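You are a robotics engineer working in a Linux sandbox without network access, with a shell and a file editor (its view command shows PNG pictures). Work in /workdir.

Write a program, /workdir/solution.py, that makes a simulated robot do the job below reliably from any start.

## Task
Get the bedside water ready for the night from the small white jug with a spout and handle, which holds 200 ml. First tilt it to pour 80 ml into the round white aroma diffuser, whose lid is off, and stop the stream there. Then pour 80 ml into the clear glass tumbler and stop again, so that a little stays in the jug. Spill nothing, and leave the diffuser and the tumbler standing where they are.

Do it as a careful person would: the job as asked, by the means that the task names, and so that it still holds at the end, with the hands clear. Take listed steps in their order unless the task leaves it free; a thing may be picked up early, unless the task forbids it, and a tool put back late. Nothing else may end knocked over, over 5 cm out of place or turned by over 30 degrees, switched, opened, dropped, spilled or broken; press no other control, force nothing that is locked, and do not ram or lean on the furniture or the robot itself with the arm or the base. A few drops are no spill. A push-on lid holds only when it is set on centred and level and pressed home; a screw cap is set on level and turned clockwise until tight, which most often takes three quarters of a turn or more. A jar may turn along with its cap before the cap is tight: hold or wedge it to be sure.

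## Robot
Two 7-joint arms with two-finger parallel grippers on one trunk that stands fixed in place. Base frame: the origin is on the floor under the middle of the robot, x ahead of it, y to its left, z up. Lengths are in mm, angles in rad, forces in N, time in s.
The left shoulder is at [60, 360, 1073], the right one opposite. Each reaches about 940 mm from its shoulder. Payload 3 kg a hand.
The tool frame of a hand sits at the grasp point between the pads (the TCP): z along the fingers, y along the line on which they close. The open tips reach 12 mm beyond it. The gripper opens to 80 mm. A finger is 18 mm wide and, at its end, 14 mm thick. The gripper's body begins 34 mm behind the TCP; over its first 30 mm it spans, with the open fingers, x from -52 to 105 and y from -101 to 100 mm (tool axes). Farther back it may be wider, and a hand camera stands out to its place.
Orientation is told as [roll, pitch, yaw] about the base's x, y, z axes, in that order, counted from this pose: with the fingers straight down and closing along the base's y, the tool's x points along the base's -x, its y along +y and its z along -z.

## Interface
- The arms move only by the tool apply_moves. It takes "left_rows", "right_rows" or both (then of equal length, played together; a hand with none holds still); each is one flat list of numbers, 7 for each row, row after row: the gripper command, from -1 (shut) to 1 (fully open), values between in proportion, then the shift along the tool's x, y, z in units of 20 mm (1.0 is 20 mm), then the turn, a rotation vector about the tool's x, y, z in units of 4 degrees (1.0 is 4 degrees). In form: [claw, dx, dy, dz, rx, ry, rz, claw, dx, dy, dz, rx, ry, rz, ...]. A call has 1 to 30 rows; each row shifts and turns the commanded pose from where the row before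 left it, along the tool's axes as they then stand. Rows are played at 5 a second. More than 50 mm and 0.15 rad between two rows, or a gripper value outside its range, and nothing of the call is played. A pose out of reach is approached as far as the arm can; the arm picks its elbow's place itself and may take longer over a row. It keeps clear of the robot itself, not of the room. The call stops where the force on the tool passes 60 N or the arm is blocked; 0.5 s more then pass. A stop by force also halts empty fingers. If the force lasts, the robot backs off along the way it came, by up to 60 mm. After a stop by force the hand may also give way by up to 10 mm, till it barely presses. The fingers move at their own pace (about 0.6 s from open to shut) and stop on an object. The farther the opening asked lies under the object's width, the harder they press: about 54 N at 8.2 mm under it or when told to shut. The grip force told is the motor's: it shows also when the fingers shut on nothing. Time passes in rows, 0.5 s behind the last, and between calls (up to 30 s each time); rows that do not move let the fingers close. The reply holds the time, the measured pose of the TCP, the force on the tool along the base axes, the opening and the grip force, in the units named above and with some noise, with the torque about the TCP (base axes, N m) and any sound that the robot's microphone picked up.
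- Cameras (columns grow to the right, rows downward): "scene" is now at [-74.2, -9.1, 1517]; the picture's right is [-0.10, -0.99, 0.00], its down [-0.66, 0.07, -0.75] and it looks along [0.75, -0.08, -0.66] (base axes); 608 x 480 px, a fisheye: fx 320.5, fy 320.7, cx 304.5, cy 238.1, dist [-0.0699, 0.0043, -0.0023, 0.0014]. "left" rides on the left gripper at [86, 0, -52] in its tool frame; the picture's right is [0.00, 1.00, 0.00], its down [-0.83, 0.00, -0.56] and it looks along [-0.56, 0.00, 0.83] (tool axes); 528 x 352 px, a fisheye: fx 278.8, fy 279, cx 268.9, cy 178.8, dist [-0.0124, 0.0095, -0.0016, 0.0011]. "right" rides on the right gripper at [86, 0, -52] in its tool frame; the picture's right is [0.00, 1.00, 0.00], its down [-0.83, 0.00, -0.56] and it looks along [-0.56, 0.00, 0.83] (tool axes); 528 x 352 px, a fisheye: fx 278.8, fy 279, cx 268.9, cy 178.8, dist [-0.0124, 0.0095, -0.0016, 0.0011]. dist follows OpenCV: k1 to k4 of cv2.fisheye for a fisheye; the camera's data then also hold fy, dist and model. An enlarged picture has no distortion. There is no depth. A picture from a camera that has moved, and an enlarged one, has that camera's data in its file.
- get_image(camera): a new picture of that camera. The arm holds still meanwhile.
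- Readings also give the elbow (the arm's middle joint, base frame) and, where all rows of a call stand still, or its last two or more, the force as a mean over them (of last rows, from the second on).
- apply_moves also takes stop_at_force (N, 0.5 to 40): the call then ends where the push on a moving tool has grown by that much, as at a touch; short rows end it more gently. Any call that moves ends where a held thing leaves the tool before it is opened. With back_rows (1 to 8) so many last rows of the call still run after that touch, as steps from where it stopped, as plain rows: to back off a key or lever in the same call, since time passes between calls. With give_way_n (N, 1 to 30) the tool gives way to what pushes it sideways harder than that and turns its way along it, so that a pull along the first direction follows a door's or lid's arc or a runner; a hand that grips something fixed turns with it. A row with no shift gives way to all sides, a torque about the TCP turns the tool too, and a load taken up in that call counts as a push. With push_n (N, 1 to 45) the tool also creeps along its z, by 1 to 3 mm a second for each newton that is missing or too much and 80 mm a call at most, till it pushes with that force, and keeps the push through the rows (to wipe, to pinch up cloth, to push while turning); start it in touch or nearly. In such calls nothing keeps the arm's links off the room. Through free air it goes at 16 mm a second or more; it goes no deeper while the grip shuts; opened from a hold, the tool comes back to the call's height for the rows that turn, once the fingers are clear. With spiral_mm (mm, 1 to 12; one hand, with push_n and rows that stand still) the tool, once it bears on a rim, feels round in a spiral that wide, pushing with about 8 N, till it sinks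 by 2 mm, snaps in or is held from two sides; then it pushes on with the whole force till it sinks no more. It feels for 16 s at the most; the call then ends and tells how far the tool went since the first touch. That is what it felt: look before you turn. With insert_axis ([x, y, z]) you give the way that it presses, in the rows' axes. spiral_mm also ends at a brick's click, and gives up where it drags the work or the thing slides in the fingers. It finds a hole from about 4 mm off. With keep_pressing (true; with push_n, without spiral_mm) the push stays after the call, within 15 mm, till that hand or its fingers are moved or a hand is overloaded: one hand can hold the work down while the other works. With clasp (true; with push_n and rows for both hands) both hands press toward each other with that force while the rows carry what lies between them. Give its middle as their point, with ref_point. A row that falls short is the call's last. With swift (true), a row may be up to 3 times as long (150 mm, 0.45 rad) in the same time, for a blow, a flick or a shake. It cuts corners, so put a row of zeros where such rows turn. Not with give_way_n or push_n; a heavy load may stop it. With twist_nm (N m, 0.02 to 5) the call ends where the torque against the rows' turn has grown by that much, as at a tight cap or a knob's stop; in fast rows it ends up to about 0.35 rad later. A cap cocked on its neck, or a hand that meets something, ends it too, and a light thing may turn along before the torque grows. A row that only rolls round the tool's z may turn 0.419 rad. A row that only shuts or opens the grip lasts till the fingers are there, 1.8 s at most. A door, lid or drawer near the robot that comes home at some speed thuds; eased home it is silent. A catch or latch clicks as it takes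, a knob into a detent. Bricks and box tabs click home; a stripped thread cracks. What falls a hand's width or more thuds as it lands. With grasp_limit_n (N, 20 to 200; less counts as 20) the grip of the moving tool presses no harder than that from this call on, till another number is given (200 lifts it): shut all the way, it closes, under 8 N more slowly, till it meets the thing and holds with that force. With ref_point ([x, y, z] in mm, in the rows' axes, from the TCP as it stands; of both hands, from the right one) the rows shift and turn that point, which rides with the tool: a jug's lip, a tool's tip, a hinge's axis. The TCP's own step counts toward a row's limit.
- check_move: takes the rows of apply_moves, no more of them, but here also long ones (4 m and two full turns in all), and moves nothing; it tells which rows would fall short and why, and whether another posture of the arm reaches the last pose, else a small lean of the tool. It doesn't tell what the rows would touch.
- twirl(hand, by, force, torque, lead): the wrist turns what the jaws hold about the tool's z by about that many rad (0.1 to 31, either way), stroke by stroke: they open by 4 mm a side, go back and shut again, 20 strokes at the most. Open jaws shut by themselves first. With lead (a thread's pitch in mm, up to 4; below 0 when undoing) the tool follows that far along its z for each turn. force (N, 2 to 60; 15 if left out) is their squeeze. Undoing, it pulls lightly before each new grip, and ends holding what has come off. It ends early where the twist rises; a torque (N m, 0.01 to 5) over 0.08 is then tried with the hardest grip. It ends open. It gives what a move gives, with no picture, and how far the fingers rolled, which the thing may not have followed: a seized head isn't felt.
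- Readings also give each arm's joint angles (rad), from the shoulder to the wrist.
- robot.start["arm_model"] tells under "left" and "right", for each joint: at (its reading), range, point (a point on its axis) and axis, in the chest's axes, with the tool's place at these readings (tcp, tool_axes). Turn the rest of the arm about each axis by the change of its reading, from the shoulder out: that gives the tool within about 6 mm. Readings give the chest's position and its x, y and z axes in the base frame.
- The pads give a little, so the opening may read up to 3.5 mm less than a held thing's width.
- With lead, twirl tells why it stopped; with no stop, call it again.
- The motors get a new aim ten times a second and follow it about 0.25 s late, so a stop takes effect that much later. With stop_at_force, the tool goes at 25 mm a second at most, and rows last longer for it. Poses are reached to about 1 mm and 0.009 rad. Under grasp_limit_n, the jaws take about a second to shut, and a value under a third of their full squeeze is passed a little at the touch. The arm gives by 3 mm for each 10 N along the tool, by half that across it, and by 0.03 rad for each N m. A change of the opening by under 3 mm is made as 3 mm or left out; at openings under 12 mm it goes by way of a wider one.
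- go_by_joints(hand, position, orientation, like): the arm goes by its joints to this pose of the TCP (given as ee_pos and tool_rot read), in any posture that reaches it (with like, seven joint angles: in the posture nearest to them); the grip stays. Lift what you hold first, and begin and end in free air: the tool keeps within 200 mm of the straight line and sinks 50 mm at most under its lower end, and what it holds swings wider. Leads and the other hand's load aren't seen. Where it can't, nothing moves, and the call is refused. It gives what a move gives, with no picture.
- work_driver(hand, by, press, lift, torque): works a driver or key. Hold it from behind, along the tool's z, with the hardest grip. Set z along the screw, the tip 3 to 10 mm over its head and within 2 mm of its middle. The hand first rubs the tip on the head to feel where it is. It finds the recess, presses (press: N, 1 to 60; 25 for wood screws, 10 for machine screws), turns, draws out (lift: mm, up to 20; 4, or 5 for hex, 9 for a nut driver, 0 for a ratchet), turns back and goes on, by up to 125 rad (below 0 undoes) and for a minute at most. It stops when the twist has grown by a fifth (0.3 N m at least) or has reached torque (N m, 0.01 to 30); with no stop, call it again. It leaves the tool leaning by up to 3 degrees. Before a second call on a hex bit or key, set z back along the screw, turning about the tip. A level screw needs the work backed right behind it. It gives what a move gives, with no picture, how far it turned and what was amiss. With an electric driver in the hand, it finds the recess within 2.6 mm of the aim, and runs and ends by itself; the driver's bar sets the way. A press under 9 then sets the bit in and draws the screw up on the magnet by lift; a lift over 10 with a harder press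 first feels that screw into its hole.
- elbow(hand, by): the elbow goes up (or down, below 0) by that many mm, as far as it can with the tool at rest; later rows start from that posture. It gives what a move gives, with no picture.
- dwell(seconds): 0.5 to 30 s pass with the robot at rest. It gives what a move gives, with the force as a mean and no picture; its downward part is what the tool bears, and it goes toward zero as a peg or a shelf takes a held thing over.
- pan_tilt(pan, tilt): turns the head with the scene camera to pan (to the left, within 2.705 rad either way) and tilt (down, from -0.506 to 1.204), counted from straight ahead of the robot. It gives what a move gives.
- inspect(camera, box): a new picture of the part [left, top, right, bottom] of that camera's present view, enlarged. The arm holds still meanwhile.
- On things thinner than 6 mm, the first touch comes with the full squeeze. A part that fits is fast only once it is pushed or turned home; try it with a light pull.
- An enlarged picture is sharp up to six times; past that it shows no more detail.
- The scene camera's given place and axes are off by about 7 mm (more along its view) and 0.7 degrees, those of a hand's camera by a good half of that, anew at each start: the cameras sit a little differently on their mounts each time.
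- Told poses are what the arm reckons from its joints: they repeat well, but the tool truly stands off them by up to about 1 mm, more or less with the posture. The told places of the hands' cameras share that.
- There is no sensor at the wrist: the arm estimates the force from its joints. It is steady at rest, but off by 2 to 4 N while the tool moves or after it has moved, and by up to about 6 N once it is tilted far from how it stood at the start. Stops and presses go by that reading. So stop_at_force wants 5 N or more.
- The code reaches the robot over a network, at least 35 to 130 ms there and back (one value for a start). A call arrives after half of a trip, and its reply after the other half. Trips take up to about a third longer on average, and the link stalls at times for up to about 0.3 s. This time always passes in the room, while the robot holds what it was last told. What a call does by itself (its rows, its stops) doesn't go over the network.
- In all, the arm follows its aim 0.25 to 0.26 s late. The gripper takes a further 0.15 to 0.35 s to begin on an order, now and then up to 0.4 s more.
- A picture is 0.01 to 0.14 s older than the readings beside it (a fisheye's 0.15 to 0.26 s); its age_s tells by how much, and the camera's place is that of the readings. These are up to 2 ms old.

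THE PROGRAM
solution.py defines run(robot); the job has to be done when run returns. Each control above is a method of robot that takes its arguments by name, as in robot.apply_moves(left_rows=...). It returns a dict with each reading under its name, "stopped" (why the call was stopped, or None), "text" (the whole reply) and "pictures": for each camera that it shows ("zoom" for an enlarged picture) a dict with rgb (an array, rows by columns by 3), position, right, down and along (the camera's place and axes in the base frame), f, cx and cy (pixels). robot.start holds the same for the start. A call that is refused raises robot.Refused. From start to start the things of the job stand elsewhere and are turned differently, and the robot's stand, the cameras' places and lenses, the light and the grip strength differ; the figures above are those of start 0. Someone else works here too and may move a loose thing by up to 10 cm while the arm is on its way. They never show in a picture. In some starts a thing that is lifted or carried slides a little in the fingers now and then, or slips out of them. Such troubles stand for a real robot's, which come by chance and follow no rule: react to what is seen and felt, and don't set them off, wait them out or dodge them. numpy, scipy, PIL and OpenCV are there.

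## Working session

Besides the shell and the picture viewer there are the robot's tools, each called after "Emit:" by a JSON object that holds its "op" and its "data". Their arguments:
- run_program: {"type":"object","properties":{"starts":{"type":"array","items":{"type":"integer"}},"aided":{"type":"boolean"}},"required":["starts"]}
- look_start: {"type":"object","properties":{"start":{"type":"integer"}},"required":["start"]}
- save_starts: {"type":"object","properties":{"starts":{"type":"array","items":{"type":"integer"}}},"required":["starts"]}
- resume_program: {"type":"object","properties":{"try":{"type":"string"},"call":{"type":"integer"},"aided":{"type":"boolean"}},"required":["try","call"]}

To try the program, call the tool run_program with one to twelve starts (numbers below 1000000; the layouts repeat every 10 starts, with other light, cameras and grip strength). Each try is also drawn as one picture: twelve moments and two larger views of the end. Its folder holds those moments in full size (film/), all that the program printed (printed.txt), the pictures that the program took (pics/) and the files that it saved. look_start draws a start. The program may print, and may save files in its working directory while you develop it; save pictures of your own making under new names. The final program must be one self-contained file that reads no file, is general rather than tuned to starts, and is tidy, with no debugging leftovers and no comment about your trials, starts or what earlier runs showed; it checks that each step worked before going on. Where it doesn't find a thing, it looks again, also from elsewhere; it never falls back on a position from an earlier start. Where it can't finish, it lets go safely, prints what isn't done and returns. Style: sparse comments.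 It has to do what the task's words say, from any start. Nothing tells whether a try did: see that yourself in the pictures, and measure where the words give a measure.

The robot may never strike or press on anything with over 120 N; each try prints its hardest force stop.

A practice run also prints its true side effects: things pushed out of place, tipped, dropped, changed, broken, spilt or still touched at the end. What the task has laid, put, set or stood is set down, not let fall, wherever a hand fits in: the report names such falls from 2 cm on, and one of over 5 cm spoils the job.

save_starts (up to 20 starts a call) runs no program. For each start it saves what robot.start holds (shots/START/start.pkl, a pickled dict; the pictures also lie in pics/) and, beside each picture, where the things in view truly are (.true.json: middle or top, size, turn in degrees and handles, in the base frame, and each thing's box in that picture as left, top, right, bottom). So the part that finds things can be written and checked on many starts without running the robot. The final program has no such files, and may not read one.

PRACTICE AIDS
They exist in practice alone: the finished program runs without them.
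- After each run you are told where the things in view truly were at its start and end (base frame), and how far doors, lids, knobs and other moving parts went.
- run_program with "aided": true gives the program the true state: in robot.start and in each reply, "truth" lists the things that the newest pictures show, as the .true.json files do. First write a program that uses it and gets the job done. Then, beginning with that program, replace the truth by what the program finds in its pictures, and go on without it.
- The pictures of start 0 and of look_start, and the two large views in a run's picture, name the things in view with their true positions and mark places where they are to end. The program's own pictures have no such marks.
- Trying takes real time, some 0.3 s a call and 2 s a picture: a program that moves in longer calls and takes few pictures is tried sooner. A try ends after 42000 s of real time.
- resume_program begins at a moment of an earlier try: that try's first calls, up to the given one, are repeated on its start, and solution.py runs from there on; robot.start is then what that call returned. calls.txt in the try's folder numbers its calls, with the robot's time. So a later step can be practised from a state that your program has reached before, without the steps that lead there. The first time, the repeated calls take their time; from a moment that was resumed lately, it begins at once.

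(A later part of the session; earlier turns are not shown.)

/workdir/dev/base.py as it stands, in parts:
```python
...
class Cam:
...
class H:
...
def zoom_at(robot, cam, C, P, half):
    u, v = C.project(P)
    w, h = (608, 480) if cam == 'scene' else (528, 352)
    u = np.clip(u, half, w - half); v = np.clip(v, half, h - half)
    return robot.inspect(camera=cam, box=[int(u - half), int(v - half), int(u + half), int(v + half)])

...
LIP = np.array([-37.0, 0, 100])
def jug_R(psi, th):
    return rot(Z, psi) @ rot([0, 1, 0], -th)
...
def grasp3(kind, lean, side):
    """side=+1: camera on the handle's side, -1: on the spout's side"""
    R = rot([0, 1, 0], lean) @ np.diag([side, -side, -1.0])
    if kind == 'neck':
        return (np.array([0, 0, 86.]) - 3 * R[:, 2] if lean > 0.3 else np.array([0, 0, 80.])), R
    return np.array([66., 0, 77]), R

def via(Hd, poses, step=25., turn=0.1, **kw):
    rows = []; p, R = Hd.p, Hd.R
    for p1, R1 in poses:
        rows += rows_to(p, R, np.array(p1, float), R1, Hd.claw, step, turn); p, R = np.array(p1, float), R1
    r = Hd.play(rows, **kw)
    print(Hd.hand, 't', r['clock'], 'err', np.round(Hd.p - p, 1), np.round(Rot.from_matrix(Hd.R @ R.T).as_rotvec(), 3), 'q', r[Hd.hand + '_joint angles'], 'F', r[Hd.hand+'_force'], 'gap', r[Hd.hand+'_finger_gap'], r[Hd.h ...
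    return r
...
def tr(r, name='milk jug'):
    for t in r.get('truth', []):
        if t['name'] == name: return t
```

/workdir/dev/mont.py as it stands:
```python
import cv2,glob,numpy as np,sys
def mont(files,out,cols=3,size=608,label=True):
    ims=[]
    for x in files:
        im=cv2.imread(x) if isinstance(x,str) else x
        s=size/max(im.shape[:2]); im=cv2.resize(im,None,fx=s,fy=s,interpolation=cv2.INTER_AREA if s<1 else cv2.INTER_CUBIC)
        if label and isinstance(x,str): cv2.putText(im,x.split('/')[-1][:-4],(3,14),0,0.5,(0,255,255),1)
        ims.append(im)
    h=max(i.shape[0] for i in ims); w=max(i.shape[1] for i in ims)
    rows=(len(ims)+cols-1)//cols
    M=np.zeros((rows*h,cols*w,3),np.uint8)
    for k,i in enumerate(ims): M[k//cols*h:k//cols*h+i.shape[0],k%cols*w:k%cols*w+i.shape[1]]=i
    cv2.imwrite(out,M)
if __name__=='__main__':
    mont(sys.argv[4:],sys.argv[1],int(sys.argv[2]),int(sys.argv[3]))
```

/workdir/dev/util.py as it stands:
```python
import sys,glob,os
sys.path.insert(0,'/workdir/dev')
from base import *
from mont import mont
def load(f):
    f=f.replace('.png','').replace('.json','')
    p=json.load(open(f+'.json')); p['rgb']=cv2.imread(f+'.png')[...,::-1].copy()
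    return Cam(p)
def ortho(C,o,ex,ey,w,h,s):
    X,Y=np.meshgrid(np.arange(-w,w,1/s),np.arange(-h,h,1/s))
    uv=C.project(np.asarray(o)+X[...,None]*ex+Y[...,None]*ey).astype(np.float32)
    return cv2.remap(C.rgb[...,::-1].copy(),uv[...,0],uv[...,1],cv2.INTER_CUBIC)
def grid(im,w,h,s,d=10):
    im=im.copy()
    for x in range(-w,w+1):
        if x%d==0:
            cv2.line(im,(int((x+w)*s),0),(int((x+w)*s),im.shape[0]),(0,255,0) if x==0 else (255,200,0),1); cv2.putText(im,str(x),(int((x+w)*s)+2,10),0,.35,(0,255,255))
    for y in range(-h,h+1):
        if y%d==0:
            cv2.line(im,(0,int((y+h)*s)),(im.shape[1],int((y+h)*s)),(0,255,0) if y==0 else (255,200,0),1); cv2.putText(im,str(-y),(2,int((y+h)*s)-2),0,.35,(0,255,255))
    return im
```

View /workdir/pics/z.png

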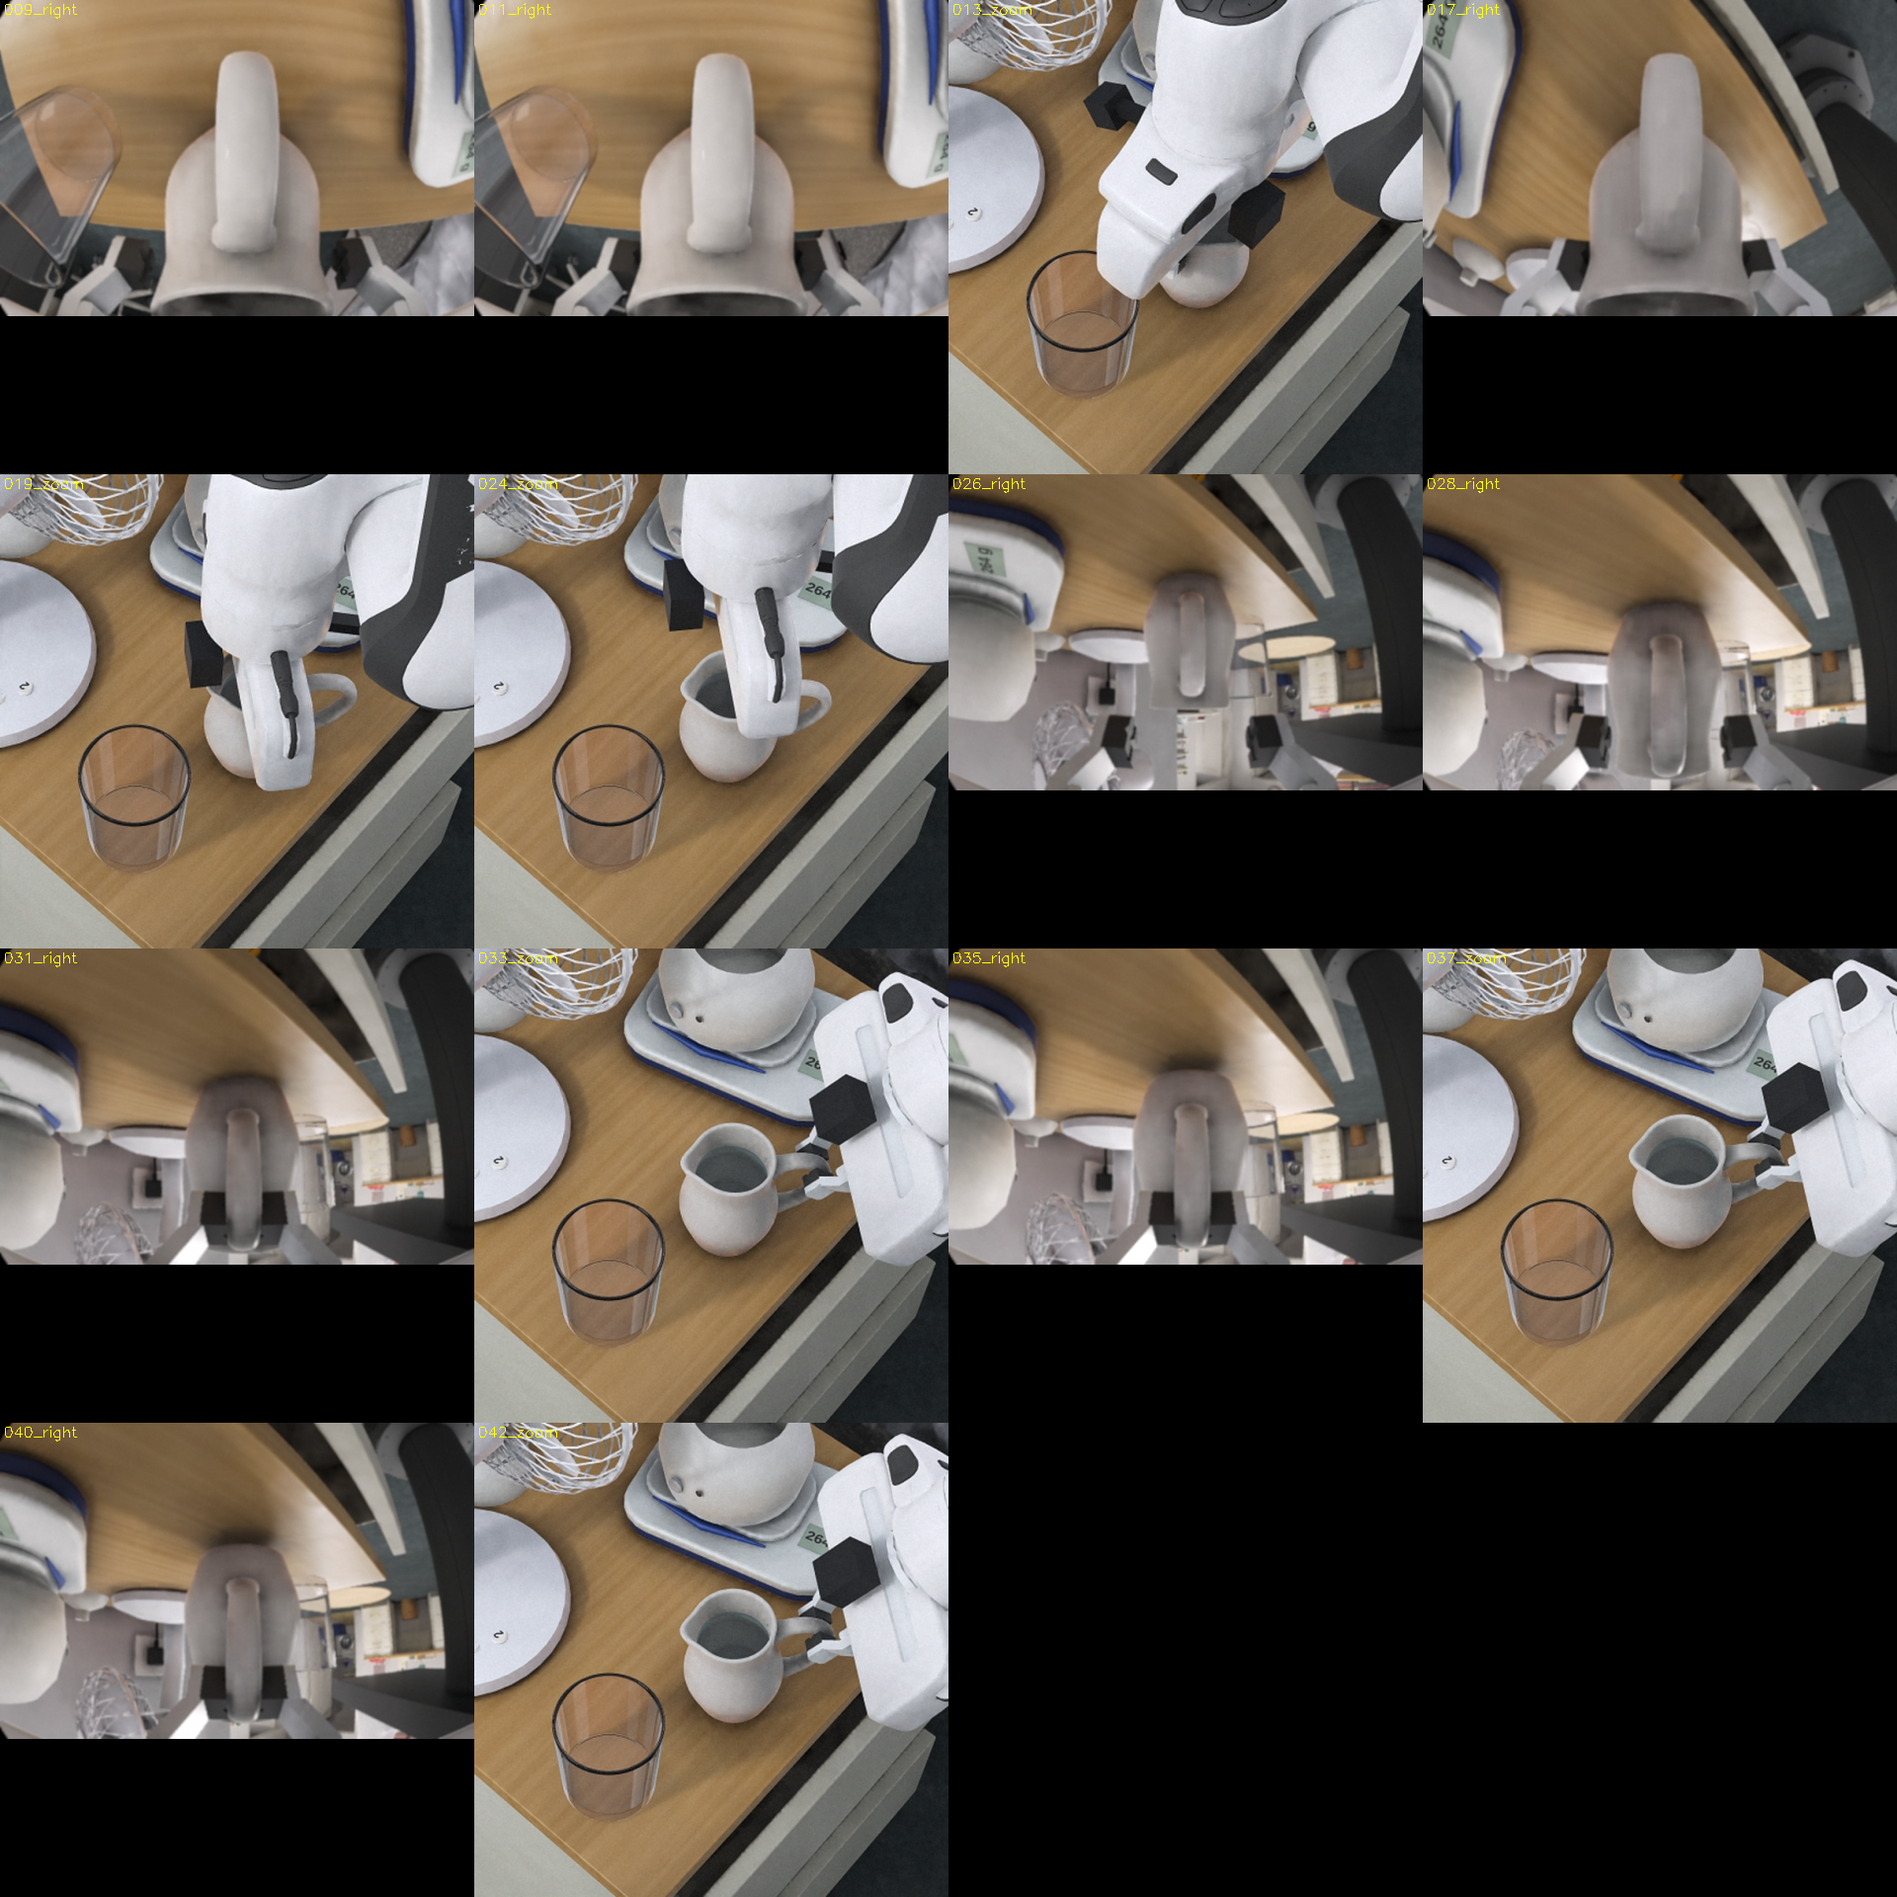

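```bash
cd /workdir; ls runs/006_start0/pics/*.png | xargs -n1 basename | tr '\n' ' '; cat runs/006_start0/pics/011_right.json; python3 dev/mont.py pics/z.png 2 900 runs/006_start0/pics/0{09,11,17,31,35,40}_right.png
```

```text
000_left.png 000_right.png 000_scene.png 009_right.png 011_right.png 012_scene.png 013_zoom.png 017_right.png 018_scene.png 019_zoom.png 023_scene.png 024_zoom.png 026_right.png 028_right.png 031_right.png 032_scene.png 033_zoom.png 035_right.png 036_scene.png 037_zoom.png 040_right.png 041_scene.png 042_zoom.png {"position": [511.3, -115.8, 631.9], "right": [0.6409, -0.7677, -0.0015], "down": [-0.635, -0.5313, 0.5607], "along": [-0.4312, -0.3584, -0.828], "f": 278.8, "cx": 268.9, "cy": 178.8, "fy": 279.0, "dist": [-0.0124, 0.0095, -0.0016, 0.0011], "model": "fisheye", "age_s": 0.174}
```

View /workdir/pics/z.png

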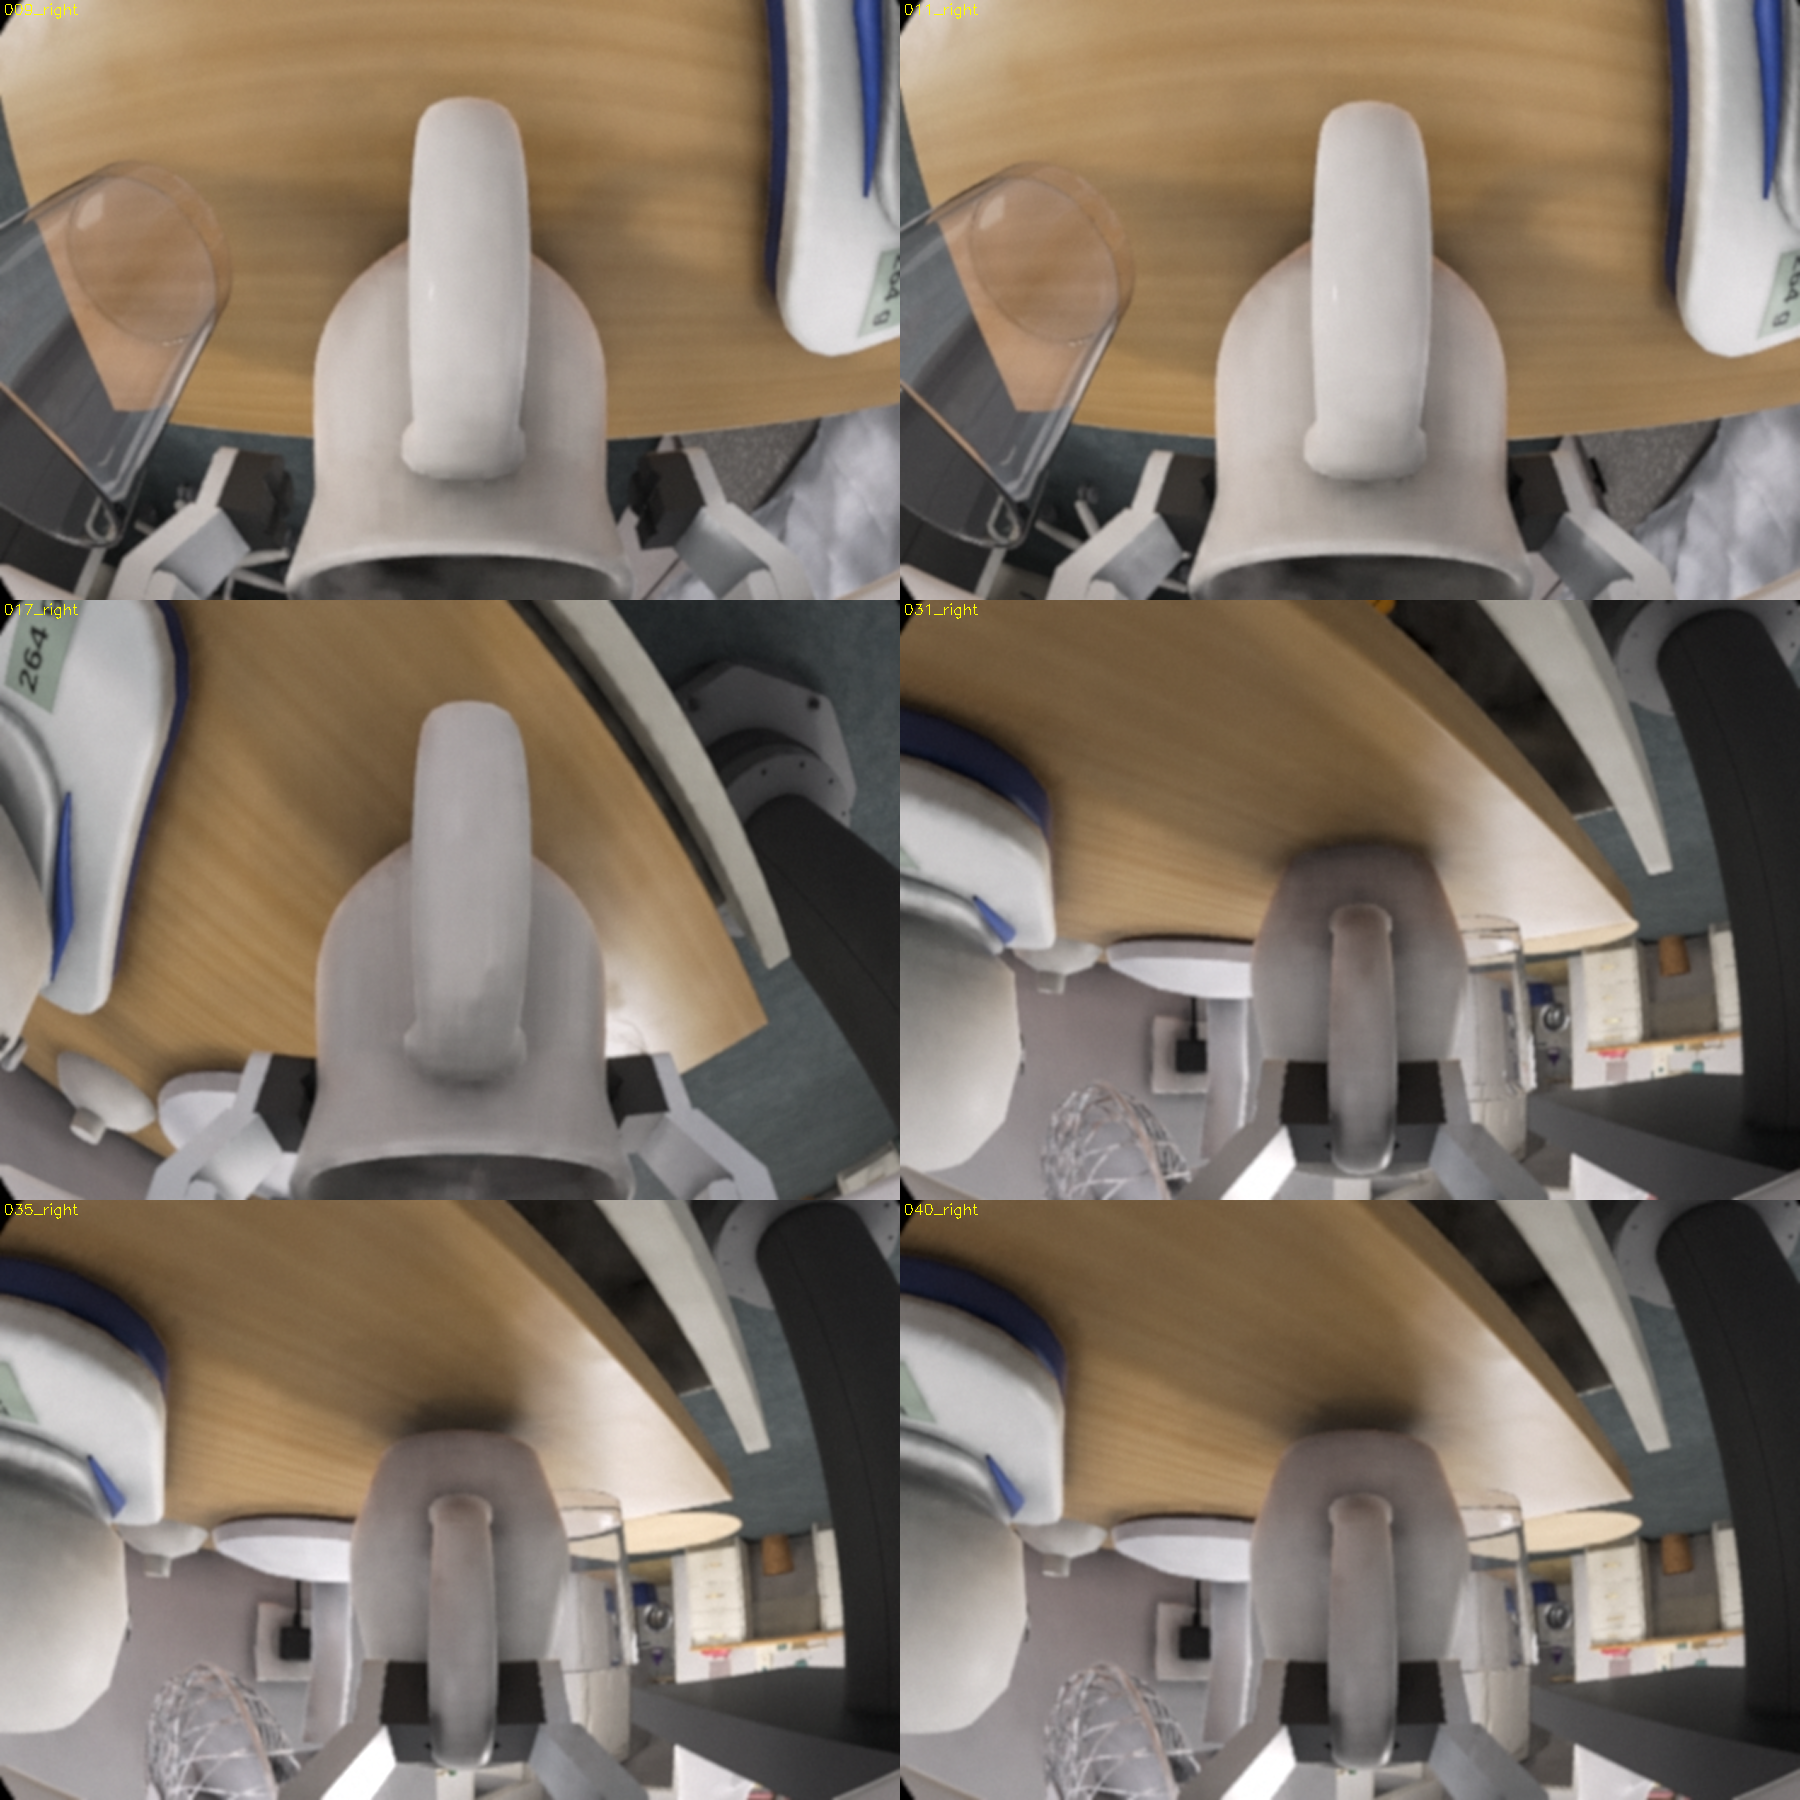

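```bash
cd /workdir; cat >> dev/base.py <<'E'

FRONT = np.array([(-37.5,100),(-35,93),(-32,86),(-31,78),(-34.5,60),(-37.5,42),(-36.5,25),(-33,12),(-28,0)],float)
def lip_height(th, prof, back, clear=9.):
    """prof: vessel outline (radius, z below top); lip is `back` short of the centre"""
    t=np.linspace(0,len(FRONT)-1,60); F=np.stack([np.interp(t,np.arange(len(FRONT)),FRONT[:,k]) for k in (0,1)],1)-[-37,100]
    x=-F[:,0]*np.cos(th)+F[:,1]*np.sin(th)-back; z=F[:,0]*np.sin(th)+F[:,1]*np.cos(th)
    prof=np.array(prof,float)
    t=np.linspace(0,len(prof)-1,40); V=np.stack([np.interp(t,np.arange(len(prof)),prof[:,k]) for k in (0,1)],1)
    dx=x[:,None]+V[None,:,0]
    ok=np.abs(dx)<clear
    need=V[None,:,1]-z[:,None]+np.sqrt(np.clip(clear**2-dx**2,0,None))
    return max(12.,need[ok].max() if ok.any() else 0)
DIFF=[(39,0),(52,-15),(61,-32),(64,-50),(60,-70)]
TUMB=[(39,0),(37,-40),(34,-92)]
def pour_pose(m,psi,th,prof,back,gp,gR):
    Rj=jug_R(psi,th); lip=m+back*np.array([np.cos(psi),np.sin(psi),0])+[0,0,lip_height(th,prof,back)]
    return lip+Rj@(gp-LIP),Rj@gR
E
cat > dev/e4.py <<'E'
def run(robot):
    Rh=H(robot,'right'); Rh.claw=-1
    gp,gR=grasp3('handle',np.radians(43.5),1)
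    m=np.array([634,-213,621.]); psi=np.radians(230)
    r=robot.get_image(camera='scene'); C=Cam(r['pictures']['scene'])
    p,R=pour_pose(m,psi,np.radians(15),DIFF,14,gp,gR)
    via(Rh,[(Rh.p+[0,0,130],Rh.R),(p+[0,0,20],R)],step=15,turn=.06)
    for th in [25,30,35,38]+list(np.arange(40,66,2.)):
        via(Rh,[pour_pose(m,psi,np.radians(th),DIFF,14,gp,gR)],turn=.03,step=10)
        r=zoom_at(robot,'scene',C,m+[-30,-20,-20],45)
        robot.dwell(seconds=2)
        r=zoom_at(robot,'scene',C,m+[-30,-20,-20],45)
        print(th,tr(r),tr(r,'aroma diffuser'), [k for k in r if 'sound' in k])
    print(r['text'])
E
cat dev/base.py dev/e4.py > solution.py
```

```text
(no output)
```

Emit:
{"op": "resume_program", "data": {"try": "runs/006_start0", "call": 37, "aided": true}}

```text
start 0: the program ran to its end; ended at 116 s after 70 calls; force stops 0; side effects: milk jug tipped; spilled 8 ml or g; milk jug is still touched; something was spilt; picture: runs/007_start0/film.png
truly, at the start (base frame, mm): milk jug middle [459.0, -158.0, 550.0], turned 40.0 degrees; aroma diffuser middle [634.0, -213.0, 576.0], turned -140.0 degrees; tumbler middle [390.0, -72.0, 546.0], turned 136.0 degrees; fan head middle [614.0, -18.0, 722.0], turned to -0.0 degrees (shut 0.0, open 25.0); fan rotor middle [626.0, -33.0, 722.0], turned to -0.0 degrees (shut 0.0, open 360.0); parcel scale tare button middle [596.0, -302.0, 524.0], slid to -0.0 (shut 0.0, open 3.0); desk fan plug middle [642.0, 169.0, 590.0], turned -50.0 degrees; fan high button middle [514.0, -2.0, 523.0], slid to -0.0 (shut 0.0, open 3.0); fan low button middle [509.0, 20.0, 523.0], slid to -0.0 (shut 0.0, open 3.0); parcel scale middle [615.0, -226.0, 516.0], turned -126.0 degrees; desk fan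 middle [563.0, 25.0, 589.0], turned 40.0 degrees; fan off button middle [508.0, 45.0, 523.0], slid to -0.0 (shut 0.0, open 3.0); desk fan cord middle [604.0, 147.0, 517.0]; jar candle middle [769.0, -198.0, 548.0], turned -140.0 degrees; diffuser lid middle [701.0, -9.0, 520.0], turned -140.0 degrees
truly, at the end (base frame, mm): milk jug middle [575.0, -283.0, 665.0], turned -130.0 degrees; aroma diffuser middle [634.0, -213.0, 576.0], turned -140.0 degrees; tumbler middle [390.0, -72.0, 546.0], turned 136.0 degrees; aroma diffuser power button middle [601.0, -157.0, 576.0], slid to -0.0 (shut 0.0, open 3.0); parcel scale tare button middle [596.0, -302.0, 524.0], slid to -0.0 (shut 0.0, open 3.0); parcel scale middle [615.0, -226.0, 516.0], turned -126.0 degrees; fan rotor middle [626.0, -33.0, 722.0], turned to -0.0 degrees (shut 0.0, open 360.0); fan head middle [614.0, -18.0, 722.0], turned to -0.0 degrees (shut 0.0, open 25.0); jar candle middle [769.0, -198.0, 548.0], turned -140.0 degrees; pendant light switch rocker middle [524.0, 409.0, 1243.0], turned to -7.0 degrees (shut -7.0, open 7.0); fan high button middle [514.0, -2.0, 523.0], slid to -0.0 (shut 0.0, open 3.0); top bedside drawer middle [509.0, -182.0, 383.0], slid to 41.3 (shut 0.0, open 292.0); diffuser lid middle [701.0, -9.0, 520.0], turned -140.0 degrees; desk fan middle [563.0, 25.0, 589.0], turned 40.0 degrees; fan off button middle [508.0, 45.0, 523.0], slid to -0.0 (shut 0.0, open 3.0); desk fan plug middle [642.0, 169.0, 590.0], turned -50.0 degrees
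truly, parts that move: fan head turns from 0 (shut) to 25 (open) degrees: -0 at the start, -0 to -0 on the way, -0 at the end; fan rotor turns from 0 (shut) to 360 (open) degrees: -0 at the start, -0 to -0 on the way, -0 at the end; parcel scale tare button slides from 0 (shut) to 3 (open) mm: -0 at the start, -0 to -0 on the way, -0 at the end; fan high button slides from 0 (shut) to 3 (open) mm: -0 at the start, -0 to -0 on the way, -0 at the end; fan low button slides from 0 (shut) to 3 (open) mm: -0 at the start, -0 to -0 on the way, -0 at the end; fan off button slides from 0 (shut) to 3 (open) mm: -0 at the start, -0 to -0 on the way, -0 at the end; top bedside drawer slides from 0 (shut) to 292 (open) mm: 41.3 at the start, 41.3 to 41.3 on the way, 41.3 at the end; middle bedside drawer slides from 0 (shut) to 292 (open) mm: 0 at the start, 0 to 0 on the way, 0 at the end
 'yaw': -140.0, 'tilt': 0, 'foot_top_z': [531.0, 621.0]} []
right t 98.5 err [-0.3  0.1 -0.2] [ 0.    -0.     0.008] q [-0.192, 0.721, 0.332, 2.086, -0.663, 0.632, -0.211] F [0.2, 0.7, -3.3] gap 12.3 54.0
56.0 {'name': 'milk jug', 'centre': [574.0, -284.0, 660.0], 'size': [115.0, 75.0, 100.0], 'yaw': -130.0, 'tilt': 62, 'foot_top_z': [586.0, 734.0], 'handles': [[566.0, -294.0, 713.0]]} {'name': 'aroma diffuser', 'centre': [634.0, -213.0, 576.0], 'size': [128.0, 125.0, 90.0], 'yaw': -140.0, 'tilt': 0, 'foot_top_z': [531.0, 621.0]} []
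right t 102.0 err [ 0.8  0.2 -0.4] [-0.001 -0.002 -0.001] q [-0.173, 0.728, 0.33, 2.054, -0.651, 0.686, -0.202] F [0.3, 0.3, -3.8] gap 12.3 53.7
58.0 {'name': 'milk jug', 'centre': [575.0, -283.0, 661.0], 'size': [115.0, 75.0, 100.0], 'yaw': -130.0, 'tilt': 64, 'foot_top_z': [588.0, 735.0], 'handles': [[568.0, -292.0, 715.0]]} {'name': 'aroma diffuser', 'centre': [634.0, -213.0, 576.0], 'size': [128.0, 125.0, 90.0], 'yaw': -140.0, 'tilt': 0, 'foot_top_z': [531.0, 621.0]} []
right t 105.6 err [-0.8  0.4  0.3] [ 0.001  0.004 -0.001] q [-0.155, 0.735, 0.332, 2.03, -0.641, 0.738, -0.204] F [0.1, 0.1, -4.1] gap 12.3 54.1
60.0 {'name': 'milk jug', 'centre': [574.0, -282.0, 663.0], 'size': [115.0, 75.0, 100.0], 'yaw': -130.0, 'tilt': 66, 'foot_top_z': [590.0, 736.0], 'handles': [[568.0, -290.0, 717.0]]} {'name': 'aroma diffuser', 'centre': [634.0, -213.0, 576.0], 'size': [128.0, 125.0, 90.0], 'yaw': -140.0, 'tilt': 0, 'foot_top_z': [531.0, 621.0]} []
right t 109.2 err [0.6 0.5 0.5] [ 0.001 -0.005 -0.003] q [-0.136, 0.744, 0.326, 2.002, -0.639, 0.782, -0.197] F [0.4, 0.4, -3.4] gap 12.3 54.3
62.0 {'name': 'milk jug', 'centre': [576.0, -283.0, 664.0], 'size': [115.0, 75.0, 100.0], 'yaw': -131.0, 'tilt': 67, 'foot_top_z': [592.0, 737.0], 'handles': [[571.0, -288.0, 719.0]]} {'name': 'aroma diffuser', 'centre': [634.0, -213.0, 576.0], 'size': [128.0, 125.0, 90.0], 'yaw': -140.0, 'tilt': 0, 'foot_top_z': [531.0, 621.0]} []
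right t 112.8 err [-0.9 -1.2 -0.7] [ 0.001  0.002 -0.002] q [-0.119, 0.756, 0.323, 1.972, -0.63, 0.836, -0.199] F [-0.5, 0.2, -3.8] gap 12.3 54.3
64.0 {'name': 'milk jug', 'centre': [575.0, -283.0, 665.0], 'size': [115.0, 75.0, 100.0], 'yaw': -130.0, 'tilt': 70, 'foot_top_z': [593.0, 736.0], 'handles': [[572.0, -287.0, 719.0]]} {'name': 'aroma diffuser', 'centre': [634.0, -213.0, 576.0], 'size': [128.0, 125.0, 90.0], 'yaw': -140.0, 'tilt': 0, 'foot_top_z': [531.0, 621.0]} []
6.51 times; it has an f, cx and cy of its own
```

```bash
cd /workdir; grep -o "^[0-9.]* {.*'tilt': [0-9]*, 'foot_top_z': [^]]*], 'handles" runs/007_start0/printed.txt | sed "s/'size.*'yaw/yaw/" ; python3 dev/mont.py pics/z.png 6 330 $(ls runs/007_start0/pics/*zoom.png | tail -34 | sed -n '2p;4p;6p;7,33p')
```

```text
25 {'name': 'milk jug', 'centre': [579.0, -279.0, 673.0], yaw': -130.0, 'tilt': 25, 'foot_top_z': [603.0, 742.0], 'handles
30 {'name': 'milk jug', 'centre': [575.0, -282.0, 668.0], yaw': -130.0, 'tilt': 33, 'foot_top_z': [594.0, 741.0], 'handles
35 {'name': 'milk jug', 'centre': [575.0, -283.0, 665.0], yaw': -130.0, 'tilt': 38, 'foot_top_z': [590.0, 740.0], 'handles
38 {'name': 'milk jug', 'centre': [574.0, -282.0, 663.0], yaw': -130.0, 'tilt': 41, 'foot_top_z': [587.0, 739.0], 'handles
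40.0 {'name': 'milk jug', 'centre': [575.0, -284.0, 663.0], yaw': -130.0, 'tilt': 43, 'foot_top_z': [587.0, 739.0], 'handles
42.0 {'name': 'milk jug', 'centre': [574.0, -283.0, 663.0], yaw': -130.0, 'tilt': 45, 'foot_top_z': [587.0, 739.0], 'handles
44.0 {'name': 'milk jug', 'centre': [575.0, -284.0, 663.0], yaw': -130.0, 'tilt': 47, 'foot_top_z': [586.0, 739.0], 'handles
46.0 {'name': 'milk jug', 'centre': [575.0, -283.0, 662.0], yaw': -130.0, 'tilt': 49, 'foot_top_z': [585.0, 738.0], 'handles
48.0 {'name': 'milk jug', 'centre': [573.0, -285.0, 658.0], yaw': -130.0, 'tilt': 54, 'foot_top_z': [582.0, 734.0], 'handles
50.0 {'name': 'milk jug', 'centre': [574.0, -285.0, 658.0], yaw': -130.0, 'tilt': 55, 'foot_top_z': [582.0, 733.0], 'handles
52.0 {'name': 'milk jug', 'centre': [573.0, -285.0, 659.0], yaw': -130.0, 'tilt': 58, 'foot_top_z': [583.0, 734.0], 'handles
54.0 {'name': 'milk jug', 'centre': [574.0, -284.0, 659.0], yaw': -130.0, 'tilt': 60, 'foot_top_z': [584.0, 734.0], 'handles
56.0 {'name': 'milk jug', 'centre': [574.0, -284.0, 660.0], yaw': -130.0, 'tilt': 62, 'foot_top_z': [586.0, 734.0], 'handles
58.0 {'name': 'milk jug', 'centre': [575.0, -283.0, 661.0], yaw': -130.0, 'tilt': 64, 'foot_top_z': [588.0, 735.0], 'handles
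60.0 {'name': 'milk jug', 'centre': [574.0, -282.0, 663.0], yaw': -130.0, 'tilt': 66, 'foot_top_z': [590.0, 736.0], 'handles
62.0 {'name': 'milk jug', 'centre': [576.0, -283.0, 664.0], yaw': -131.0, 'tilt': 67, 'foot_top_z': [592.0, 737.0], 'handles
64.0 {'name': 'milk jug', 'centre': [575.0, -283.0, 665.0], yaw': -130.0, 'tilt': 70, 'foot_top_z': [593.0, 736.0], 'handles
```

View /workdir/pics/z.png

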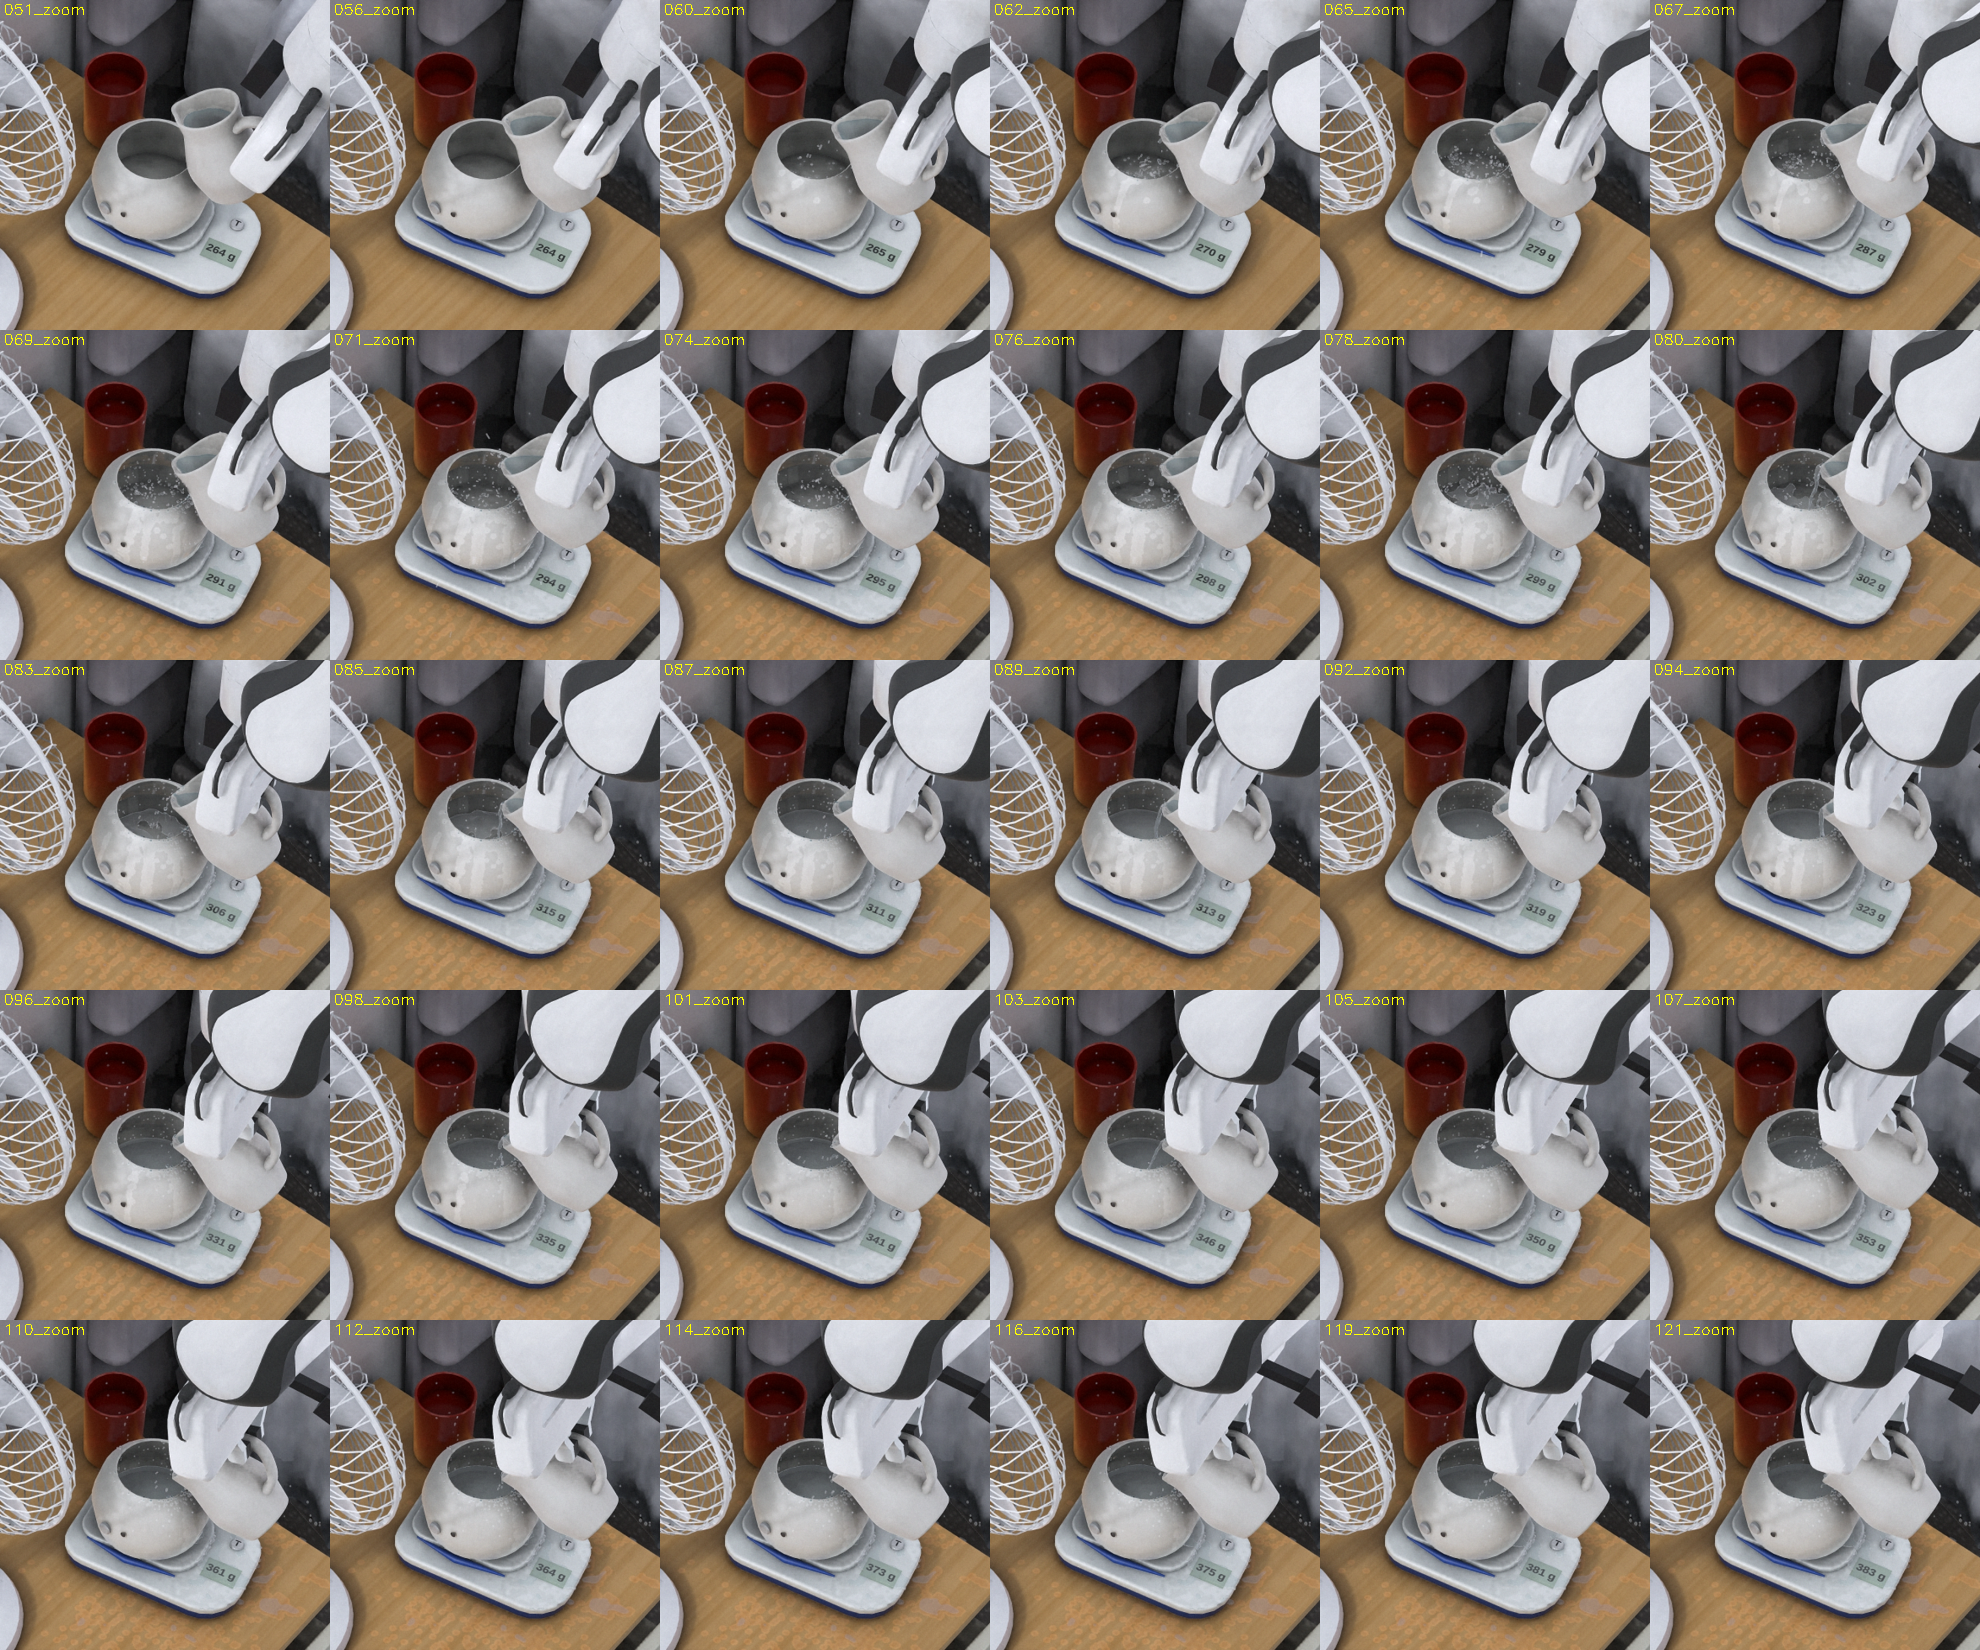

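```bash
cd /workdir; python3 - <<'E'
import sys; sys.path.insert(0,'dev')
from util import *
mont([cv2.imread(f'runs/007_start0/pics/{n:03d}_zoom.png')[130:480,130:520] for n in [58,60,62,65,67,71,78,80,85,94,103,119]],'pics/z.png',4,480)
E
cat runs/007_start0/printed.txt | grep "^right" | cut -c1-200
```

```text
right t 52.8 err [-0.2 -0.2  0.4] [0.001 0.002 0.011] q [-0.653, 0.768, 0.452, 2.395, -0.855, -0.213, -0.37] F [0.4, 2.1, -4.4] gap 12.3 54.0
right t 54.6 err [-0.1  0.3 -0. ] [ 0.001 -0.003 -0.005] q [-0.438, 0.74, 0.319, 2.346, -0.766, -0.105, -0.314] F [0.9, 1.0, -4.2] gap 12.3 54.5
right t 58.6 err [-0.4  0.1 -0.1] [ 0.003  0.001 -0.005] q [-0.405, 0.717, 0.325, 2.323, -0.742, 0.009, -0.295] F [0.6, 1.1, -4.8] gap 12.3 54.2
right t 62.4 err [ 0.4 -0.6  0.4] [-0.004  0.001  0.001] q [-0.356, 0.7, 0.318, 2.292, -0.723, 0.124, -0.276] F [-0.2, 0.6, -5.3] gap 12.3 54.0
right t 66.0 err [-0.3  0.8 -0.3] [ 0.    -0.004  0.005] q [-0.323, 0.696, 0.309, 2.274, -0.717, 0.178, -0.26] F [0.2, 0.1, -5.0] gap 12.3 54.2
right t 69.6 err [ 0.2 -0.4 -0.3] [-0.002  0.001 -0.004] q [-0.307, 0.693, 0.312, 2.257, -0.702, 0.234, -0.251] F [0.1, 1.0, -4.6] gap 12.3 54.2
right t 73.2 err [-0.3  1.1  0.4] [-0.001  0.004  0.001] q [-0.297, 0.691, 0.321, 2.239, -0.691, 0.288, -0.253] F [0.0, 0.8, -4.5] gap 12.3 53.8
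right t 76.8 err [-0.  -0.7  0.3] [ 0.005 -0.001  0.003] q [-0.286, 0.691, 0.321, 2.224, -0.684, 0.326, -0.253] F [0.3, 0.9, -4.1] gap 12.3 53.8
right t 80.4 err [ 0.1  0.  -0. ] [-0.001 -0.004 -0.004] q [-0.276, 0.696, 0.328, 2.199, -0.703, 0.382, -0.213] F [0.4, 0.1, -3.5] gap 12.3 54.4
right t 84.2 err [0.4 0.1 0.2] [-0.004  0.006  0.004] q [-0.262, 0.702, 0.335, 2.175, -0.691, 0.443, -0.222] F [0.5, 0.5, -3.7] gap 12.3 53.8
right t 87.6 err [-0.2 -0.4 -0.3] [ 0.006 -0.005 -0.006] q [-0.246, 0.705, 0.332, 2.161, -0.686, 0.471, -0.209] F [0.1, 0.4, -3.3] gap 12.3 53.6
right t 91.2 err [-0.3  0.1  0.2] [0.    0.003 0.   ] q [-0.227, 0.709, 0.333, 2.133, -0.675, 0.536, -0.211] F [0.4, 0.0, -3.5] gap 12.3 54.0
right t 94.8 err [ 0.5  0.1 -0.3] [-0.003 -0.001 -0.001] q [-0.206, 0.714, 0.33, 2.107, -0.67, 0.585, -0.204] F [0.1, 0.3, -3.7] gap 12.3 53.7
right t 98.5 err [-0.3  0.1 -0.2] [ 0.    -0.     0.008] q [-0.192, 0.721, 0.332, 2.086, -0.663, 0.632, -0.211] F [0.2, 0.7, -3.3] gap 12.3 54.0
right t 102.0 err [ 0.8  0.2 -0.4] [-0.001 -0.002 -0.001] q [-0.173, 0.728, 0.33, 2.054, -0.651, 0.686, -0.202] F [0.3, 0.3, -3.8] gap 12.3 53.7
right t 105.6 err [-0.8  0.4  0.3] [ 0.001  0.004 -0.001] q [-0.155, 0.735, 0.332, 2.03, -0.641, 0.738, -0.204] F [0.1, 0.1, -4.1] gap 12.3 54.1
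right t 109.2 err [0.6 0.5 0.5] [ 0.001 -0.005 -0.003] q [-0.136, 0.744, 0.326, 2.002, -0.639, 0.782, -0.197] F [0.4, 0.4, -3.4] gap 12.3 54.3
right t 112.8 err [-0.9 -1.2 -0.7] [ 0.001  0.002 -0.002] q [-0.119, 0.756, 0.323, 1.972, -0.63, 0.836, -0.199] F [-0.5, 0.2, -3.8] gap 12.3 54.3
```

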